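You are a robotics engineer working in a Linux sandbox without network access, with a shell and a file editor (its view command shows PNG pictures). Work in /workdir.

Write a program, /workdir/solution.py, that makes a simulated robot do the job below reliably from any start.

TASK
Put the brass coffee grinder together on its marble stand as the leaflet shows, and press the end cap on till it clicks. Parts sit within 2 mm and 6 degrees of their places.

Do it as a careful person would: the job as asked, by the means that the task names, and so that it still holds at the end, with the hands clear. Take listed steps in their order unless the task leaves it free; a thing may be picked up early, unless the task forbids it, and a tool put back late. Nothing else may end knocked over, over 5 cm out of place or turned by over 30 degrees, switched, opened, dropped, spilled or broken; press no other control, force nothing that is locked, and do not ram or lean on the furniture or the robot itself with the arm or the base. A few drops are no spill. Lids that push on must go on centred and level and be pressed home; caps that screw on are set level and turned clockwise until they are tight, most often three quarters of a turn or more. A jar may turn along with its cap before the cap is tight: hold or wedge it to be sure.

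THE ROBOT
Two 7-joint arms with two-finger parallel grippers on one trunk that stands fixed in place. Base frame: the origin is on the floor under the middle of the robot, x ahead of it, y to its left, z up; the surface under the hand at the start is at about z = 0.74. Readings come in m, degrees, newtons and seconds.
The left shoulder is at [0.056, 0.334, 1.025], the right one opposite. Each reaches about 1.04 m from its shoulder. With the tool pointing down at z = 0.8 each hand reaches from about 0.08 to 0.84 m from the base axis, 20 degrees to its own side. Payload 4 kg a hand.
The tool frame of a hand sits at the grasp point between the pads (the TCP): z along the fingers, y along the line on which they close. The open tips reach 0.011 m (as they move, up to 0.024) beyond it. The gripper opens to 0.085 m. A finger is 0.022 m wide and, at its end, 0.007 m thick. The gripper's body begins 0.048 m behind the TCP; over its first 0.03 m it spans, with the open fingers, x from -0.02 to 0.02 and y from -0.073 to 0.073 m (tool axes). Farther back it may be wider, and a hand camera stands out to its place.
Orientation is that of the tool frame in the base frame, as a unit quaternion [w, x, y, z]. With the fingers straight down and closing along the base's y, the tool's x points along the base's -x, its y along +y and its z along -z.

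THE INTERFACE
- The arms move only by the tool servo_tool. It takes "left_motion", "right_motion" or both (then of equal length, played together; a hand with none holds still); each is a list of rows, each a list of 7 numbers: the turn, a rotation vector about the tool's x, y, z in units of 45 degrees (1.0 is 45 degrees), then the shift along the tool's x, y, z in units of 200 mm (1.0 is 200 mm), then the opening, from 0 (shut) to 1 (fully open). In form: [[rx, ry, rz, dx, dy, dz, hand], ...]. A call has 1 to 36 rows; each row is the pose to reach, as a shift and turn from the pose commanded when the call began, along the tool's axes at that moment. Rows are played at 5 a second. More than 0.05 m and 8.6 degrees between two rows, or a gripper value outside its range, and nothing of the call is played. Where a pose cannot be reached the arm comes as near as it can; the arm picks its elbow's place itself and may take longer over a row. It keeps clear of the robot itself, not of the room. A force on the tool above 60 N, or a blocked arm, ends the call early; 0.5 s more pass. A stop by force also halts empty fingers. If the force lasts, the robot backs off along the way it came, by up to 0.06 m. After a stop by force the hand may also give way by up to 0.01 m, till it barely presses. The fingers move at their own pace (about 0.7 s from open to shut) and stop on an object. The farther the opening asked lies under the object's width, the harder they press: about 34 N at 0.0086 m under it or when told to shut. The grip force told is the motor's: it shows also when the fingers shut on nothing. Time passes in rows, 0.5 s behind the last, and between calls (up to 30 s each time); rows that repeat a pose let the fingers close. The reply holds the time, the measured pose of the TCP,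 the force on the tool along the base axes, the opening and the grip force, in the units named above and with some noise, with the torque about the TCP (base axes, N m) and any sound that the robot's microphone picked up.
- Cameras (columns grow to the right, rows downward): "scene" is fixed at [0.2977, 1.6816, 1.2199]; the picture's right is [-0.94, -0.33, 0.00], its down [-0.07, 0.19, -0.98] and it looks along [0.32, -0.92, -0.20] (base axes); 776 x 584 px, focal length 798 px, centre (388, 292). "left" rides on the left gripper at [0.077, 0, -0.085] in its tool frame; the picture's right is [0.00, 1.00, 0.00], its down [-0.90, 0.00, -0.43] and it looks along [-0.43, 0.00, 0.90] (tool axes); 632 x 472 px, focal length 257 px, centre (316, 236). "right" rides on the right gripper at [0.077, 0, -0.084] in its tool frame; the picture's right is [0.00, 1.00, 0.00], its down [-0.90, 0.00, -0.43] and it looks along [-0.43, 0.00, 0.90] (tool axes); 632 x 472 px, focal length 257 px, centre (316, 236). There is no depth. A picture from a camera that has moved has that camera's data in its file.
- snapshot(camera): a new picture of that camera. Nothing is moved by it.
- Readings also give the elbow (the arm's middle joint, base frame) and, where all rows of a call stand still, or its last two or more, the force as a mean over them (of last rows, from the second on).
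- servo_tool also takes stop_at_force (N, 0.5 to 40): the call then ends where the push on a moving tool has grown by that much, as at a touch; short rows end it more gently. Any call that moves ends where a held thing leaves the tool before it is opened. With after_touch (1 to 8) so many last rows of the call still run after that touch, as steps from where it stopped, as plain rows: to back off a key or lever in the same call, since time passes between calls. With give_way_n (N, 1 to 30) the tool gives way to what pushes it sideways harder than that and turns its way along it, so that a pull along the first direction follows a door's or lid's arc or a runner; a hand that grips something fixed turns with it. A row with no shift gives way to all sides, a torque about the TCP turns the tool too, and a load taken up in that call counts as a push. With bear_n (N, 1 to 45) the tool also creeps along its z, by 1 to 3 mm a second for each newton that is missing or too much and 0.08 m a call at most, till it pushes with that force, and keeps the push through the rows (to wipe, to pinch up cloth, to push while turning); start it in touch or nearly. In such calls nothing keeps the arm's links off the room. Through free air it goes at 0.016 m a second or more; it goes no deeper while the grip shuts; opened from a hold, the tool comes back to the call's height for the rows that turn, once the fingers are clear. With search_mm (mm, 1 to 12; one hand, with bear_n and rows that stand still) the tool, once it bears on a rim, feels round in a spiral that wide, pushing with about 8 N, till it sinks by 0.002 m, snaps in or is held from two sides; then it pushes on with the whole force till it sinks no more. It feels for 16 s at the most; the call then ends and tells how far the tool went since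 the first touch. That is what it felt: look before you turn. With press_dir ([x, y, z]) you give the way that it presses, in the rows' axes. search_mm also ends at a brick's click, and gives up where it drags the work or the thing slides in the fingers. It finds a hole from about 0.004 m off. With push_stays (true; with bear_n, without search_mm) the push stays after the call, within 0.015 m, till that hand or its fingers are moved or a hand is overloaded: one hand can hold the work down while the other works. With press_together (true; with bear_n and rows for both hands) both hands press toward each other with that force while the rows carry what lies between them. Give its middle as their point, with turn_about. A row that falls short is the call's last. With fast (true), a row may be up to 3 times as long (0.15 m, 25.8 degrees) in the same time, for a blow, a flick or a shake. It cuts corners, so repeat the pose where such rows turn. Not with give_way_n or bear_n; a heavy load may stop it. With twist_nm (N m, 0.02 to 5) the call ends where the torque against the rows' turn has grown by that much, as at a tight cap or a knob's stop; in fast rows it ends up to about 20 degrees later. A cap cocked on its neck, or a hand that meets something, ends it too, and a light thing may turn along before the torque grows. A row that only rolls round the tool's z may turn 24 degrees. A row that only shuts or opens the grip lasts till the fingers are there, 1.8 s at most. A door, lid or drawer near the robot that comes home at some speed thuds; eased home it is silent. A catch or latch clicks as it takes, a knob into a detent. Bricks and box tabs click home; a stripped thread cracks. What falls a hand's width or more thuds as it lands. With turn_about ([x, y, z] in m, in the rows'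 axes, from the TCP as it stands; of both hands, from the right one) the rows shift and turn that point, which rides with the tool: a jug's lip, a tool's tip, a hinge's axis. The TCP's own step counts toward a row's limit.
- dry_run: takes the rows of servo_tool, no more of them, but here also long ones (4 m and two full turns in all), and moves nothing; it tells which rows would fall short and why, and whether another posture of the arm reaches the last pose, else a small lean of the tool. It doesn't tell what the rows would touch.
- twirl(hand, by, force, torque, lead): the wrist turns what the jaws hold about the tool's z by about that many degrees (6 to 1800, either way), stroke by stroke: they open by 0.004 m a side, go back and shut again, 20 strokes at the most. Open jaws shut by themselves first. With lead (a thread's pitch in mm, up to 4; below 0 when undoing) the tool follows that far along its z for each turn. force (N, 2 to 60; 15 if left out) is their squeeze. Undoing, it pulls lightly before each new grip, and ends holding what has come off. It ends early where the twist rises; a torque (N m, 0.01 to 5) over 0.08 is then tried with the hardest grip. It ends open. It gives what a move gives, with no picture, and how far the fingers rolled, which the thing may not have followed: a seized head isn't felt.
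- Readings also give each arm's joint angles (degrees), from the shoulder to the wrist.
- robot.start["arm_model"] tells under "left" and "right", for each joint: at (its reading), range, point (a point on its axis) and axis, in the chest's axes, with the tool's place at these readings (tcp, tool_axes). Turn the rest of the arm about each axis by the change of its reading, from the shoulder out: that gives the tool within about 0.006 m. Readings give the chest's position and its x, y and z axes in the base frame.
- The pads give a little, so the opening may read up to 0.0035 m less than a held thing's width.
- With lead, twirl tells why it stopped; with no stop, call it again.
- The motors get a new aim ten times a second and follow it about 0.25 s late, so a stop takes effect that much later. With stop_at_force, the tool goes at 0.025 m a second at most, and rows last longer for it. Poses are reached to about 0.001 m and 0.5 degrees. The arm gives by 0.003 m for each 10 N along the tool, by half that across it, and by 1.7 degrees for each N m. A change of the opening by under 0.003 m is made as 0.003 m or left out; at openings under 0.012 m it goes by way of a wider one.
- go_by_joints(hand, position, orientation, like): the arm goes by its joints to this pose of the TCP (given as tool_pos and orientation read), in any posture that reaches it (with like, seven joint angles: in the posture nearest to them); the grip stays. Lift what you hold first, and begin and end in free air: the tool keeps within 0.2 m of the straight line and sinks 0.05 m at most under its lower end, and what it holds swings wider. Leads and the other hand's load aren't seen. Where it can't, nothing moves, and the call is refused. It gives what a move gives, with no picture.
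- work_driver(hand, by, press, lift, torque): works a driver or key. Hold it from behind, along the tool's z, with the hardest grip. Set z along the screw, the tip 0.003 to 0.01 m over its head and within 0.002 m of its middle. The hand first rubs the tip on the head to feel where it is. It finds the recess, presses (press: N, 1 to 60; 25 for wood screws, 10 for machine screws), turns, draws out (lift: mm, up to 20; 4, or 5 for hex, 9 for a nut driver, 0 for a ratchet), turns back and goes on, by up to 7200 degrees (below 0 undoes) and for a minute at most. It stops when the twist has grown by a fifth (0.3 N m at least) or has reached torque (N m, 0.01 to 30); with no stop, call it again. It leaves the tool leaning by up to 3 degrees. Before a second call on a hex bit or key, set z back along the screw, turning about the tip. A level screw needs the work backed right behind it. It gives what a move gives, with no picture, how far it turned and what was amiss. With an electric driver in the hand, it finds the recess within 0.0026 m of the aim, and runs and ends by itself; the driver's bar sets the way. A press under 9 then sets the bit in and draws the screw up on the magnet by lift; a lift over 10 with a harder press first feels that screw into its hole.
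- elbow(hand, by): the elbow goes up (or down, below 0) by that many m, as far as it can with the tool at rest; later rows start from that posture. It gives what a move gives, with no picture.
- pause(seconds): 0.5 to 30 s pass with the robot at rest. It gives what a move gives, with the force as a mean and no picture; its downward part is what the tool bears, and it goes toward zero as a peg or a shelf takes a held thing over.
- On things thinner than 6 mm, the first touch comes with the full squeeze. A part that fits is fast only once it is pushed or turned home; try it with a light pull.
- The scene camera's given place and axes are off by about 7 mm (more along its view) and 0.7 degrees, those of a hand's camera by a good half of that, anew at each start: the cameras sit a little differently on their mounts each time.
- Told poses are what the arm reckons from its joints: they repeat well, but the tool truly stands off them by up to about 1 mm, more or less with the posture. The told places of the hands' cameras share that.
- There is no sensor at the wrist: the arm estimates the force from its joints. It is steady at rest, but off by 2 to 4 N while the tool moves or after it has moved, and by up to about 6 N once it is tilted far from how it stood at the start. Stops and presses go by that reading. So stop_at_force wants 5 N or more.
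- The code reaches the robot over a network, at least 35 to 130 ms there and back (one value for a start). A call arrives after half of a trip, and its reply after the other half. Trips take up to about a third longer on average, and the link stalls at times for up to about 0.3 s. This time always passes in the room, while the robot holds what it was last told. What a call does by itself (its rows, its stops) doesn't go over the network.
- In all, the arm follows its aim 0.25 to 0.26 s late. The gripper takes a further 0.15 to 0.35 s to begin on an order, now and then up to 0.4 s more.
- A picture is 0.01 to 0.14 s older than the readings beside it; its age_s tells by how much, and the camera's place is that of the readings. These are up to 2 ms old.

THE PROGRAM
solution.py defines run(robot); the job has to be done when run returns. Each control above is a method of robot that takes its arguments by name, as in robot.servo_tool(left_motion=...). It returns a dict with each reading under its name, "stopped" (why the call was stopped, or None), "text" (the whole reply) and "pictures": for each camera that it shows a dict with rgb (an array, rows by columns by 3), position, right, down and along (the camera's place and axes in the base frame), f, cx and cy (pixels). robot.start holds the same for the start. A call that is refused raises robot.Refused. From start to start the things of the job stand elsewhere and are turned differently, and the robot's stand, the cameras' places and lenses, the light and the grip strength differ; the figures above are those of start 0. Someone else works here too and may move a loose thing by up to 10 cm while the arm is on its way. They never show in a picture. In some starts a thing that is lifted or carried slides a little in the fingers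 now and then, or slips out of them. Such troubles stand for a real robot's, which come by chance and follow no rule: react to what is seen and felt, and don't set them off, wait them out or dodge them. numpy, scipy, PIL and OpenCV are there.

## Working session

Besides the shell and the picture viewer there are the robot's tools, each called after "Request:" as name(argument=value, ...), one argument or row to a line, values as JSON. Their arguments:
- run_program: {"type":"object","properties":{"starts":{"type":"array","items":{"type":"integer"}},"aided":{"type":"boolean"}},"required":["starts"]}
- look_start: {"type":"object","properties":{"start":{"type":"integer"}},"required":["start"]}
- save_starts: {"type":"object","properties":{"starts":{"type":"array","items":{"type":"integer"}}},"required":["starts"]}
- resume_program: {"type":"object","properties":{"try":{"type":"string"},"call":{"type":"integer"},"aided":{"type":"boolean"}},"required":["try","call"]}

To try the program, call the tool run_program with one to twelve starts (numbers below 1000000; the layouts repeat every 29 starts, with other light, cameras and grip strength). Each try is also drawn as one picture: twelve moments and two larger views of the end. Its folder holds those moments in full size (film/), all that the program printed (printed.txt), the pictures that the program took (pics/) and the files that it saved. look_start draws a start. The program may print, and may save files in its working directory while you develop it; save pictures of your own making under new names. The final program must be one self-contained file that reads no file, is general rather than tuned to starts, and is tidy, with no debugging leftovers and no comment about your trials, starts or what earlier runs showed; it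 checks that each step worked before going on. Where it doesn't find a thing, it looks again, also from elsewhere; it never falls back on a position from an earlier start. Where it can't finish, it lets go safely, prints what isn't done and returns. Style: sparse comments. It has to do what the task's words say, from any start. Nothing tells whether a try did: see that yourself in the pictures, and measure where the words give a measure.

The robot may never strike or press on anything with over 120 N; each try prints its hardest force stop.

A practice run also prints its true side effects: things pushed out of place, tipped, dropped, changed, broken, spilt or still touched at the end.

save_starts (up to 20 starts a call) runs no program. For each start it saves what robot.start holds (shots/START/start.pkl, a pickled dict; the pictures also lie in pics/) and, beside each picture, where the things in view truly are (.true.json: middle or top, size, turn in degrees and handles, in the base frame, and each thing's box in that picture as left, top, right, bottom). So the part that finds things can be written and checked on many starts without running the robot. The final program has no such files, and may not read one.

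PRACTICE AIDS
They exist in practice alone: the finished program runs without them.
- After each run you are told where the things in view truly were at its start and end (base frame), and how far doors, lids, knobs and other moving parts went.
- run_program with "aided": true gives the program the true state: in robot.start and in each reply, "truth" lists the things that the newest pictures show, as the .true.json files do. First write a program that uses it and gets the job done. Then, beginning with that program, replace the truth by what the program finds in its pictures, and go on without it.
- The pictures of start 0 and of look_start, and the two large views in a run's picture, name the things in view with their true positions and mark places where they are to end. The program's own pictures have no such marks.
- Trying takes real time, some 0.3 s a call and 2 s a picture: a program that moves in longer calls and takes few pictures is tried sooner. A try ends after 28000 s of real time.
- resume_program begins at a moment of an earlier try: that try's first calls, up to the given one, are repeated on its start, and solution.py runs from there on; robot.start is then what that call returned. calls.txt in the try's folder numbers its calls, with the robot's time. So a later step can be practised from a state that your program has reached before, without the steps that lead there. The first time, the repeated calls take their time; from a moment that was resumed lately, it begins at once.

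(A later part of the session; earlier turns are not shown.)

```bash
cd /workdir; md5sum solution.py final_043.py; ls src; wc -l src/*.py; cat build.sh; cat src/i_find.py
```

```text
cb2532ee48718752be8c8bf3986fe2de  solution.py
cb2532ee48718752be8c8bf3986fe2de  final_043.py
a_geom.py
b_view.py
c_shapes.py
d_parts.py
e_fit.py
f_arm.py
g_rig.py
h_plan.py
i_find.py
j_job.py
   122 src/a_geom.py
   145 src/b_view.py
   154 src/c_shapes.py
   113 src/d_parts.py
   181 src/e_fit.py
   119 src/f_arm.py
   266 src/g_rig.py
   233 src/h_plan.py
   248 src/i_find.py
   592 src/j_job.py
  2173 total
#!/bin/bash
# build.sh [final|log|stress]
cd /workdir
python - "$@" <<'P'
import glob,sys,re
s='\n\n'.join(open(f).read().strip('\n')+'\n' for f in sorted(glob.glob('src/[a-z]_*.py')))
if sys.argv[1]!='final': s+=f"\n\nAIDED = {sys.argv[1]=='aided'}\n"+open('aid.py').read().replace('@STRESS@',open('stress.txt').read() if sys.argv[1]=='stress' else '{}')
else:
    s=s.replace("    def note(self, *a):\n        pass\n\n","")
    s=re.sub(r'(?m)^ *self\.note\(.*\n','',s); assert 'note(' not in s
out=sys.argv[2] if len(sys.argv)>2 else 'solution.py'
open(out,'w').write(s); compile(s,out,'exec'); print(s.count('\n'),'lines')
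P
# Finding things

SEARCH_ORDER = [STAND, CUP, BARREL, BLACK, COPPER, RING, LID, CRANK, SPINDLE, COLLAR, CAP]
SWEEPS = {"left": (0.5, 0.32, 0.14), "right": (-0.7, -0.54, -0.37, -0.2, -0.03)}
FAINT, LIKELY, SURE = 0.22, 0.55, 0.8
THRESHOLDS = (0.7, 0.7, 0.65, 0.47)


def mosaic(views, points, mix):
    """The mean of what the views show at the points, and how many of them do."""
    total = sum(sample(view.paint(mix), view.project(points)) for view in views)
    return total[..., 0] / (total[..., 1] + 0.01), total[..., 1]


def nearest_views(views, point):
    views = [view for view in views if in_sight(view, point[None])[0]]
    return sorted(views, key=lambda view: np.linalg.norm(view.camera.p - point))[:3]


def best_of(options):
    return max(options, key=lambda option: option[0], default=(0, None))


class Finder(Planner):
    """Finds the things on the table."""

    def overview(self, arm, ys, x=0.6):
        views, arm.opening = [], 0 if arm.held else FULL_OPEN
        for y in ys:
            tool = Pose([x, y, 0.99], leaning(-80 * arm.side, 0))
            if self.gap(tool, FULL_OPEN, self.obstacles()) < 0.028:
                tool = tool + 0.04 * EZ
            self.travel(arm, tool)
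            views.append(self.look(arm))
        return views

    def survey(self):
        """Passes each camera over its half of the table, calibrates it and finds what is there."""
        self.clutter, views = grid((300, 700, 0), 20) + [0.65, 0, TABLE + 0.165], []
        for k, arm in enumerate(self.arms):
            own = self.overview(arm, SWEEPS[arm.name][-4:])
            arm.mount = calibrate(own)
            for view in own:
                view.camera = view.hands[k][0] @ arm.mount
            views += own
            self.park(arm)
        self.things[BOARD] = self.find_board(views)
        self.things[HOLDER] = self.things[BOARD] @ HOLDER_ON_BOARD
        for shape in SEARCH_ORDER:
            self.search(views, shape)
        self.seek(SEARCH_ORDER, near=0.6 * EX)
        self.clutter = self.find_clutter(views)

    def find_board(self, views):
        pose, shifts = Pose([0.68, 0, TABLE]), grid((130, 200, 0), 2.5)
        outline = BOARD.outline(EZ, 0.03)
        outline, scores = outline[outline[:, 2] > BOARD.height - MM], 0
        for k, sign in itertools.product((0, 1), (-1, 1)):
            edge = outline[np.isclose(outline[:, k] * sign, BOARD.boxes[1][0, k])]
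            scores += sweep(views, pose.to_world(edge[:, :3]), edge[:, 3:6], shifts, 1.0)
        return fit(views, BOARD, pose + shifts[scores.argmax()], freedom([3, 3, 0], 0, 1))

    def find_clutter(self, views):
        """Points on the leaflet, which leans back behind the board, and on coloured packets beside it."""
        wall = grid((0, 420, 130), 20) + [0.165, 0, 0.13]
        wall[:, 0] += 0.38 * wall[:, 2]
        points = self.table_grid()
        tops = points + 0.022 * EZ
        vivid = mosaic(views, tops, dict(vivid=1))[0] > 0.6
        vivid = cv2.morphologyEx(vivid.astype(np.uint8), cv2.MORPH_OPEN, np.ones((3, 3))) > 0
        tops = tops[vivid & (points[..., 2] == TABLE) & (points[..., 1] < self.things[BOARD].p[1])][::2]
        for shape, pose in self.occluders():
            tops = tops[np.linalg.norm(flat(tops - pose.to_world(shape.middle)), axis=1) > shape.reach + 0.02]
        return np.vstack([self.things[BOARD].to_world(wall), tops])

    def table_grid(self):
        """Places on and around the board."""
        x, y = np.meshgrid(np.arange(-0.42, 0.19, 0.004), np.arange(-0.83, 0.45, 0.004), indexing="ij")
        points = self.things[BOARD].to_world(np.dstack([x, y, 0 * x]))
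        points[..., 2] = self.floor(points)
        return points

    def likely_spots(self, views, shape, near, reach):
        """The places that are most of the part's colour and not taken by something else."""
        points = self.table_grid() + min(shape.height / 2, shape.radius) * EZ
        paint, seen = mosaic(views, points, shape.patches[0][0])
        seen = np.minimum(seen, 1) * (self.table_room(points) > 0)
        size = shape.radius / 0.004 * (1.2 if shape is CRANK else 0.6)
        inner, outer = (cv2.GaussianBlur(paint * seen, (0, 0), s) / (cv2.GaussianBlur(seen, (0, 0), s) + 0.05)
                        for s in (size, 2.5 * size))
        heat = inner - outer
        if shape is STAND:
            around = toward(np.arange(0, 360, 20))
            rims = np.vstack([around * 0.061, around * 0.0245]) + 0.015 * EZ
            heat = 0.2 * heat + sweep(views, rims, np.cross(EZ, flat(rims)) * 20, points, 2.0)
        peaks = (heat == cv2.dilate(heat, np.ones((9, 9)))) & (heat > 0.02) & (seen > 0.5)
        peaks &= np.linalg.norm(flat(points - near), axis=2) < reach
        spots = points[peaks][np.argsort(-heat[peaks])]
        return [spot for spot in spots[:60] if not self.taken(shape, spot)][:16]

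    def taken(self, shape, point):
        if shape in self.last_seen and np.linalg.norm(flat(self.clutter - point), axis=1).min() < 7 * MM:
            return True
        others = [] if shape is STAND else self.occluders(shape, HOLDER)
        return any(solid.outside(pose.to_local(point)) < 3 * MM for other, pose in others for solid in other.solids)

    def board_edge(self, point):
        """How far a point is inside the board's nearest edge, and the way out over it."""
        board = self.things[BOARD]
        local = board.to_local(point)[:2]
        inside = BOARD.boxes[1][0, :2] - np.abs(local)
        k = inside.argmin()
        return inside[k], np.sign(local[k]) * board.R[:, k]

    def stances(self, shape, spot):
        """The ways a part can stand, lean on the board's edge or lie at a spot, in groups."""
        def resting(R, floor=None):
            pose = Pose(spot - R @ shape.middle, R)
            hull = pose.to_world(shape.hull)
            return pose - (hull[:, 2] - (floor or self.floor(hull))).min() * EZ

        inside, outward = self.board_edge(spot)
        floors = [TABLE, TABLE + BOARD.height] if abs(inside) < 0.012 else [self.floor(spot)]
        yaws = np.arange(-180, 180, 7.5 if shape in (CRANK, SPINDLE) else 15)
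        upright = spin(EZ, yaws if shape is CRANK else [0])
        rolls = {CRANK: (90, -90), SPINDLE: (94,)}.get(shape, (90,))
        groups = [[resting(R, floor) for R in upright for floor in floors if shape is not SPINDLE]]
        if -np.abs(shape.hull[:, :2]).max() - 0.012 < inside < 0.008 and shape is not SPINDLE:
            tilts = (12,) if shape in (CRANK, STAND) else (12, 24, 36, 48)
            groups.append([resting(spin(np.cross(EZ, outward), tilt) @ R) for R in upright for tilt in tilts])
        lying = [spin(EZ, yaw) @ spin(EX, roll) for yaw in yaws for roll in rolls if shape is not STAND]
        groups.append([resting(R, self.floor(spot)) for R in lying])
        if shape in (CUP, BARREL, CRANK, SPINDLE) and abs(inside) < shape.reach:
            lengths = [R[:, 0 if shape is CRANK else 2] for R in lying]
            rise = np.degrees(BOARD.height / (1.6 * shape.reach))
            groups.append([resting(spin(unit(np.cross(EZ, way)), rise * np.sign(way @ outward)) @ R, TABLE)
                           for way, R in zip(lengths, lying)])
        if shape is SPINDLE and STAND in self.things and np.linalg.norm(spot - self.things[STAND].p) < 0.15:
            yaws = bearing(self.things[STAND].p - spot) + np.arange(-30, 31, 6)
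            groups += [[resting(R @ spin(EY, tilt)) for R in spin(EZ, yaws) for tilt in tilts]
                       for tilts in ((80, 73), (64, 56, 48))]
        if shape not in (STAND, SPINDLE, COLLAR):
            over = spin(EY, -14 * (shape is CRANK)) @ spin(EX, 180)
            groups.append([resting(R @ over, self.floor(spot)) for R in upright])
        return groups

    def snap(self, views, shape, pose, shifts):
        """Fits a part near a pose; returns a score and the pose."""
        others = [other for other in self.occluders(shape) if np.linalg.norm(other[1].p - pose.p) < 0.15]
        scores = slide(views, [(shape, pose)], shifts, others) + 0.5 * contrast(views, shape, pose, shifts)
        pose = pose + shifts[scores.argmax()]
        if min(pose.tilt, 180 - pose.tilt) < 0.1:
            pose = fit(views, shape, pose, freedom([3, 3, 0.1], 0, 8 * (shape is CRANK)), others)
        else:
            pose = fit(views, shape, pose, freedom(3, 6, 8), others)
            foot = shape.hull[(shape.hull @ pose.R[2]).argmin()]
            sight, over = pose.to_world(foot) - views[0].camera.p, pose.to_world(foot)[2] - TABLE
            over -= BOARD.height * (over > BOARD.height / 2)
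            if abs(over) < 5 * MM:
                grounded = pose - sight * over / sight[2]
                pose = fit(views, shape, grounded, freedom([3, 3, 0.1], 4, 4), others, (2, 1.5), foot)
        return likeness(views, shape, pose, others), pose

    def identify(self, views, shape, spot):
        """The best fitting stance of the part about a spot: score and pose."""
        views, found = nearest_views(views, spot), []
        for k, group in enumerate(self.stances(shape, spot) if views else []):
            tried = []
            for pose in group:
                shifts = grid((16, 16, 0), 4) if shape.radius > 0.02 else grid((6, 6, 0), 3)
                if shape in (CRANK, SPINDLE):
                    along = flat(pose.R @ shape.middle if shape is SPINDLE else pose.R[:, 0] * shape.middle[0])
                    shifts = np.vstack([shifts + t * along for t in np.linspace(-1, 1, 7)])
                scores = contrast(views, shape, pose, shifts)
                tried.append((scores.max(), pose + shifts[scores.argmax()]))
            for colours, pose in sorted(tried, key=lambda option: -option[0])[:4]:
                if colours > 0.05:
                    score, pose = self.snap(views, shape, pose, grid((5, 5, 0), 1))
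                    score += 0.2 * (shape is SPINDLE and score > 0.45)  # it shows little colour
                    sunk = -box_gap(self.things[BOARD].to_local(pose.to_world(shape.hull)), *BOARD.boxes)
                    score -= 0.04 * (k > 0) + 0.03 * (pose.tilt > 120) + 0.2 * ramp(sunk, 3 * MM, 5.5 * MM)
                    found.append((score, pose))
        return best_of(found)

    def on_stack(self, views, step):
        """The best fit of a part that may have fallen on its seat or hang askew over it: score and pose."""
        seat, found = self.seat(step).p, []
        views = nearest_views(views, seat + step.part.height * EZ)
        leans = [(0.2, 0)] + [(3 if step.part is SPINDLE else 12, heading) for heading in range(0, 360, 45)]
        for tilt, heading in leans if views else []:
            pose = Pose(seat + 8 * MM * EZ, spin(toward(heading), tilt) @ spin(EZ, -90))
            score, pose = self.snap(views, step.part, pose, grid((6, 6, 8), 1.5))
            found.append((score - 0.003 * pose.tilt + 0.3 * (step.part is SPINDLE and score > 0.33), pose))
        return best_of(found)

    def search(self, views, shape, near=np.zeros(3), reach=9.0, enough=LIKELY):
        """Looks for a part in the views, and notes it if it is there."""
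        found = []
        if shape is SPINDLE and shape not in self.dropped:
            score, pose = self.snap(views, shape, self.things[HOLDER], grid((8, 8, 0), 1))
            found.append((score + 0.6 * (score > FAINT), pose))
        if shape in self.dropped and self.over_stand(near):
            found.append(self.on_stack(views, next(step for step in STEPS if step.part is shape)))
        for k, spot in enumerate(self.likely_spots(views, shape, near, reach)):
            if best_of(found)[0] > SURE + 0.15 * (k < 3 and shape is not SPINDLE):
                break
            score, pose = self.identify(views, shape, spot)
            if pose and not self.taken(shape, pose.to_world(shape.middle)):
                found.append((score, pose))
        score, pose = best_of(found)
        self.note('search', shape.name, [(round(float(s), 2), p.to_world(shape.middle)) for s, p in found if p])
        if score > enough:
            self.remember(shape, pose)

    def confirm(self, shape, arm):
        """Takes a close look at a part; returns its pose, or None where it is gone."""
        views, last = [self.look(arm)], self.things[shape]
        score, pose = self.snap(views, shape, last, grid((6, 6, 0), 1))
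        self.note('confirm', shape.name, round(score, 2), (pose.p - last.p) * 1000, round(pose.tilt))
        self.forget(shape)
        score += 0.35 * (shape is SPINDLE and last.tilt < 45)
        if score < SURE:
            self.search(views, shape, last.p, 0.15, max(score + 0.1, LIKELY))
        if shape not in self.things and score > LIKELY - 0.1 * (np.linalg.norm(pose.p - last.p) < 2 * MM):
            self.remember(shape, pose)
        return self.things.get(shape)

    def seek(self, shapes, near):
        """Looks for those of the things that aren't known: near a place first, then from ever more places."""
        views = []
        for attempt, (x, enough) in enumerate(zip((np.clip(near[0], 0.5, 0.65), 0.6, 0.46, 0.68), THRESHOLDS)):
            missing = [shape for shape in shapes if shape not in self.things]
            for arm in self.arms if missing else []:
                ys = np.array(SWEEPS[arm.name]) + 0.04 * (attempt - 1) * arm.side
                if attempt == 0:
                    ys = near[1] + arm.side * np.array([0.1, -0.02]) if near[1] * arm.side > 0 else []
                for y in ys:
                    with contextlib.suppress(Trouble):
                        views = views[-11:] + self.overview(arm, [y], x)
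            for shape in missing if views else []:
                self.search(views, shape, near, 9.0 if attempt else 0.16, enough)
        for shape in shapes:
            if shape not in self.things:
                raise Trouble(f"the {shape.name} is nowhere to be seen")

    def locate(self, shape):
        self.seek([shape], self.last_seen[shape])
        return self.things[shape]
```

```bash
cd /workdir; cat src/g_rig.py; cat ed.py
```

```text
class Rig:
    """Both arms, and what is known of the things they move among."""

    def __init__(self, robot):
        self.robot = robot
        self.arms = [Arm(robot.start, name) for name in ("left", "right")]
        self.things, self.last_seen, self.placed, self.dropped, self.tried = {}, {}, [], set(), []
        self.clutter, self.parking, self.clicked = np.zeros((0, 3)), False, False

    def note(self, *a):
        pass

    def remember(self, shape, pose):
        """Notes where a thing is; what is assembled goes along with the stand."""
        for part in self.placed if shape is STAND else []:
            self.things[part] = self.things[part] + (pose.p - self.last_seen[STAND])
        self.things[shape], self.last_seen[shape] = pose, pose.p

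    def forget(self, shape):
        self.things.pop(shape, None)

    def lose(self, shape, near):
        self.forget(shape)
        self.dropped.add(shape)
        self.last_seen[shape] = near

    def other(self, arm):
        return self.arms[arm is self.arms[0]]

    def call(self, control, **arguments):
        try:
            reply = getattr(self.robot, control)(**arguments)
        except self.robot.Refused as refusal:
            raise Trouble(f"{control} was refused: {refusal}")
        for arm in self.arms:
            arm.read(reply)
        self.clicked |= any(sound in str(reply.get("heard")) for sound in ("click", "snap"))
        return reply

    def check_hold(self, arm):
        if arm.held and arm.width < arm.held.width - 0.005:
            part, arm.held = arm.held.part, None
            self.lose(part, (arm.tool @ arm.in_hand).p)
            raise Trouble(f"the {part.name} slipped out of the fingers")

    def finish(self, arm, reply):
        """Ends a move through free air, which nothing should have stopped."""
        if reply["stopped"]:
            self.call("pause", seconds=1.0)
        self.check_hold(arm)
        if reply["stopped"]:
            raise Trouble(f"the {arm.name} arm was stopped: {reply['stopped']}")

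    def servo(self, arm, rows, **options):
        motion, other = {arm.name + "_motion": rows}, self.other(arm)
        if np.any(np.array(rows)[:, :6]) and not self.apart(arm, arm.q, other.q, 0.3) and not self.parking:
            if "other arm" in self.robot.dry_run(**motion)["text"]:
                self.park(other)
        reply = self.call("servo_tool", **motion, **options)
        if any("out of reach" in key for key in reply):
            self.check_hold(arm)
            raise Trouble(f"the {arm.name} arm fell short")
        return reply

    def move(self, arm, *path, step=0.03):
        path = list(path)
        while len(arm.rows(path, step, 1)) > 36:
            self.move(arm, path.pop(0) if len(path) > 1 else arm.tool.blend(path[0], 0.5), step=step)
        self.finish(arm, self.servo(arm, arm.rows(path, step, 1)))

    def feel(self, arm, goal, force=6, step=0.003):
        """Goes straight to the goal or to a touch; returns the way that was left."""
        step = max(step, np.linalg.norm(goal.p - arm.tool.p) / 33)
        reply = self.servo(arm, arm.rows([goal], step, 1), stop_at_force=force)
        if reply["stopped"]:
            self.call("pause", seconds=0.6)
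        self.check_hold(arm)
        return np.linalg.norm(goal.p - arm.tool.p)

    def grip(self, arm, opening):
        arm.opening = min(opening, FULL_OPEN)
        self.servo(arm, [[0.0] * 6 + [arm.opening / FULL_OPEN]] * 3)

    def look(self, arm):
        picture = self.robot.snapshot(camera=arm.name)["pictures"][arm.name]
        return View(picture, arm.tool @ arm.mount, [(a.tool, a.width) for a in self.arms])

    def ground(self, points):
        """The height of the table or the board under the points."""
        if BOARD not in self.things:
            return np.full(np.shape(points)[:-1], TABLE + BOARD.height)
        inside = np.abs(self.things[BOARD].to_local(points)[..., :2]) < BOARD.boxes[1][0, :2]
        return TABLE + BOARD.height * inside.all(-1)

    def table_room(self, points):
        """How far the points are from the table's front and side edges; its front left corner is round."""
        local = self.things[BOARD].to_local(points)[..., :2]
        corner = np.linalg.norm(np.maximum((local - [-0.135, 0.165]) * [-1, 1], 0), axis=-1)
        return np.minimum(0.28 - corner, local[..., 1] + 0.825)

    def floor(self, points):
        """The height of the ground, or of the stand's top."""
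        if STAND not in self.things:
            return self.ground(points)
        stand = self.things[STAND]
        out = np.linalg.norm(points[..., :2] - stand.p[:2], axis=-1)
        return np.where((out > 0.025) & (out < STAND.radius), stand.p[2] + STAND.height, self.ground(points))

    def over_stand(self, point):
        return STAND in self.things and np.linalg.norm(flat(point - self.things[STAND].p)) < 0.025

    def obstacles(self, *but):
        hulls = [pose.to_world(shape.hull) for shape, pose in self.things.items() if shape not in but]
        return np.vstack(hulls + [self.clutter])

    def occluders(self, *but):
        return [(shape, pose) for shape, pose in self.things.items() if shape not in but + (BOARD,)]

    def gap(self, tool, width, points, load=None, far=0.03):
        """How near a hand, or its load, comes to the points or to the surface below."""
        centres, halves = hand_boxes(width)
        halves[4:] += 3 * MM
        bodies = [(tool, centres, halves)] + ([(tool @ load[1], *load[0].boxes)] if load else [])
        least = far
        for pose, centres, halves in bodies:
            corners = pose.to_world(centres[:, None] + halves[:, None] * CORNERS)
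            least = min(least, box_gap(pose.to_local(points), centres, halves, far),
                        (corners[..., 2] - self.floor(corners)).min() + 3 * MM)
        return least

    def hand_points(self, tool, width):
        return tool.to_world(np.vstack([box_edges(*box, 0.01) for box in zip(*hand_boxes(width))]))

    def apart(self, arm, q, other_q, margin=0.18):
        """Whether the forearms and wrists keep clear of each other."""
        mine, theirs = arm.links(q).reshape(-1, 1, 3), self.other(arm).links(other_q).reshape(-1, 3)
        return np.linalg.norm(mine - theirs, axis=2).min() > margin

    def make_room(self, arm, *tools):
        """Takes the other hand away if it is near any of these poses."""
        other = self.other(arm)
        points = self.hand_points(other.tool, other.width)
        width = arm.width if arm.held else arm.opening
        if not self.parking and any(box_gap(tool.to_local(points), *hand_boxes(width)) < 0.015 for tool in tools):
            self.park(other)

    def route(self, arm, goal, posture, mind_other=True):
        """A clear way to the goal: straight out, across by the joints through some postures, straight in."""
        other, points = self.other(arm), self.obstacles()
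        if mind_other:
            points = np.vstack([points, self.hand_points(other.tool, other.width)])
        load = (arm.held.part, arm.in_hand) if arm.held else None
        width = arm.width if arm.held else max(arm.width, arm.opening)

        def gap(tool):
            return self.gap(tool, width, points, load)

        def exits(tool, q):
            """Poses that a straight line reaches: its length, the pose, its posture and its gap."""
            inward, margin = unit(flat(arm.chain.shoulder - tool.p)), min(0.012, gap(tool) - 3 * MM)
            out = [(0, tool, q, gap(tool))]
            for k, way in enumerate((EZ, EZ + 0.6 * inward, EZ + 1.5 * inward - tool.axis, -tool.axis)):
                last = q
                for length in np.arange(1, 9) * 0.035:
                    end = tool + length * unit(way)
                    postures = arm.chain.follow(last, [end])
                    if not postures or min(gap(end), gap(end - 0.017 * unit(way))) < margin:
                        break
                    last = postures[0]
                    out.append((length + 0.02 * k, end, last, gap(end)))
            return sorted(out, key=lambda option: option[0])

        def clear(a, b):
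            sweep = np.linspace(a[2], b[2], int(np.abs(b[2] - a[2]) @ [4, 3, 3, 3, 2, 2, 1] / 8) + 3)
            p, R, _, _ = arm.chain.forward(sweep)
            margins = np.min([end[3] - 4 * MM + 0.2 * np.linalg.norm(p - end[1].p, axis=1) for end in (a, b)], 0)
            return ((not mind_other or self.apart(arm, sweep, other.q, 0.14)) and p[:, 0].min() > 0.25
                    and all(gap(Pose(p[k], R[k])) > min(0.025, margins[k]) for k in np.argsort(p[:, 2])))

        starts, ends = exits(arm.tool, arm.q), exits(goal, posture)
        pairs = sorted(itertools.product(starts, ends), key=lambda pair: pair[0][0] + pair[1][0])
        for a, b in pairs[:40] + pairs[40:400:6]:
            if clear(a, b):
                return a[1], [b[2]]
        for elbow in (75, 95):
            q = np.r_[(arm.q[0] + posture[0]) / 2, 15, -25, elbow, (arm.q[4:] + posture[4:]) / 2]
            via = 0, Pose(*[value[0] for value in arm.chain.forward(q[None])[:2]]), q, 0.03
            a, b = (next((end for end in side if clear(end, via)), None) for side in (starts, ends))
            if a and b:
                return a[1], [q, b[2]]
        return None

    def travel(self, arm, goal, posture=None):
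        """Takes a hand through free air to the goal, clearing the other one away if need be."""
        if posture is None:
            (posture,), (cost,) = arm.solve([goal])
            if np.isinf(cost):
                raise Trouble(f"the {arm.name} arm cannot reach there")
        self.make_room(arm, goal)
        free = self.parking or self.apart(arm, posture, self.other(arm).q, 0.17)
        route = self.route(arm, goal, posture) if free else None
        if route is None and not self.parking:
            self.park(self.other(arm))
            route = self.route(arm, goal, posture)
        if route is None:
            raise Trouble(f"the {arm.name} arm has no clear way")
        start, postures = route
        if np.linalg.norm(start.p - arm.tool.p) > 2 * MM or (not arm.held and abs(arm.width - arm.opening) > 0.004):
            self.move(arm, start, step=0.04)
        for q in postures:
            self.swing_to(arm, q)
        if np.linalg.norm(goal.p - arm.tool.p) > 2 * MM or angle(goal.axis, arm.tool.axis) > 1:
            self.move(arm, goal, step=0.04)

    def swing_to(self, arm, posture):
        """Goes by the joints, in stages where the tool would stray far from a straight line."""
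        sweep = np.linspace(arm.q, posture, 2 * int(np.abs(posture - arm.q).max() / 30) + 3)
        p, R, _, _ = arm.chain.forward(sweep)
        if np.abs(posture - arm.q).max() < 5:
            return self.move(arm, Pose(p[-1], R[-1]))
        astray = np.linalg.norm(p - np.linspace(p[0], p[-1], len(p)), axis=1).max()
        if astray > 0.15 or p[:, 2].min() < min(p[0, 2], p[-1, 2]) - 0.035:
            self.swing_to(arm, sweep[len(sweep) // 2])
            return self.swing_to(arm, posture)
        x, y, z, w = Rotation.from_matrix(R[-1]).as_quat().tolist()
        try:
            reply = self.call("go_by_joints", hand=arm.name, position=p[-1].tolist(), orientation=[w, x, y, z],
                              like=posture.tolist())
        except Trouble:
            self.move(arm, *[Pose(*pose) for pose in zip(p[1:], R[1:])])
        else:
            self.finish(arm, reply)

    def park(self, arm):
        self.parking = True
        try:
            self.travel(arm, Pose([0.42, 0.42 * arm.side, 1.06], leaning(-80 * arm.side, 0)))
        finally:
            self.parking = False

    def vantages(self, arm, target, distances, slants):
        """Tool poses whose camera sees the target, at (elevation, lean) slants, with postures and costs."""
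        tools, costs = [], []
        for k, distance in enumerate(distances):
            for (n, (elevation, lean)), heading in itertools.product(enumerate(slants), HEADINGS):
                R = leaning(heading, lean)
                eye = target - distance * (spin(EZ, heading) @ spin(EY, elevation) @ EX)
                tools.append(Pose(eye - R @ arm.mount.p, R))
                costs.append(0.4 * k + 0.2 * n)
        postures, strain = arm.solve(tools)
        return tools, postures, strain + costs

    def view_from(self, arm, target, distances, slants, across=None, busy=()):
        """Brings a camera to see the target, if asked across a direction and clear of the other hand's work."""
        tools, postures, costs = self.vantages(arm, target, distances, slants)
        if across is not None:
            costs = costs + [3 * (unit(flat(target - t.to_world(arm.mount.p))) @ across) ** 2 for t in tools]
        points = np.vstack([self.obstacles()] + [self.hand_points(tool, width) for tool, width, _ in busy])
        for k in np.argsort(costs)[:np.isfinite(costs).sum()]:
            if (self.gap(tools[k], FULL_OPEN, points) > 0.02
                    and (not busy or self.apart(arm, postures[k], [q for *_, q in busy]))
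                    and self.route(arm, tools[k], postures[k], mind_other=False)):
                arm.opening = FULL_OPEN
                self.travel(arm, tools[k], postures[k])
                return True
        return False
def sub(f,a,b,n=1):
    f=f if '/' in f or f.endswith('.py') else __import__('glob').glob(f'/workdir/src/{f}_*.py')[0]
    s=open(f).read(); assert a in s,(f,a); open(f,'w').write(s.replace(a,b) if n==0 else s.replace(a,b,n))
def between(f,a,b,new):
    f=f if '/' in f or f.endswith('.py') else __import__('glob').glob(f'/workdir/src/{f}_*.py')[0]
    s=open(f).read(); i=s.index(a); j=s.index(b,i) if b else len(s); open(f,'w').write(s[:i]+new+s[j:])
```

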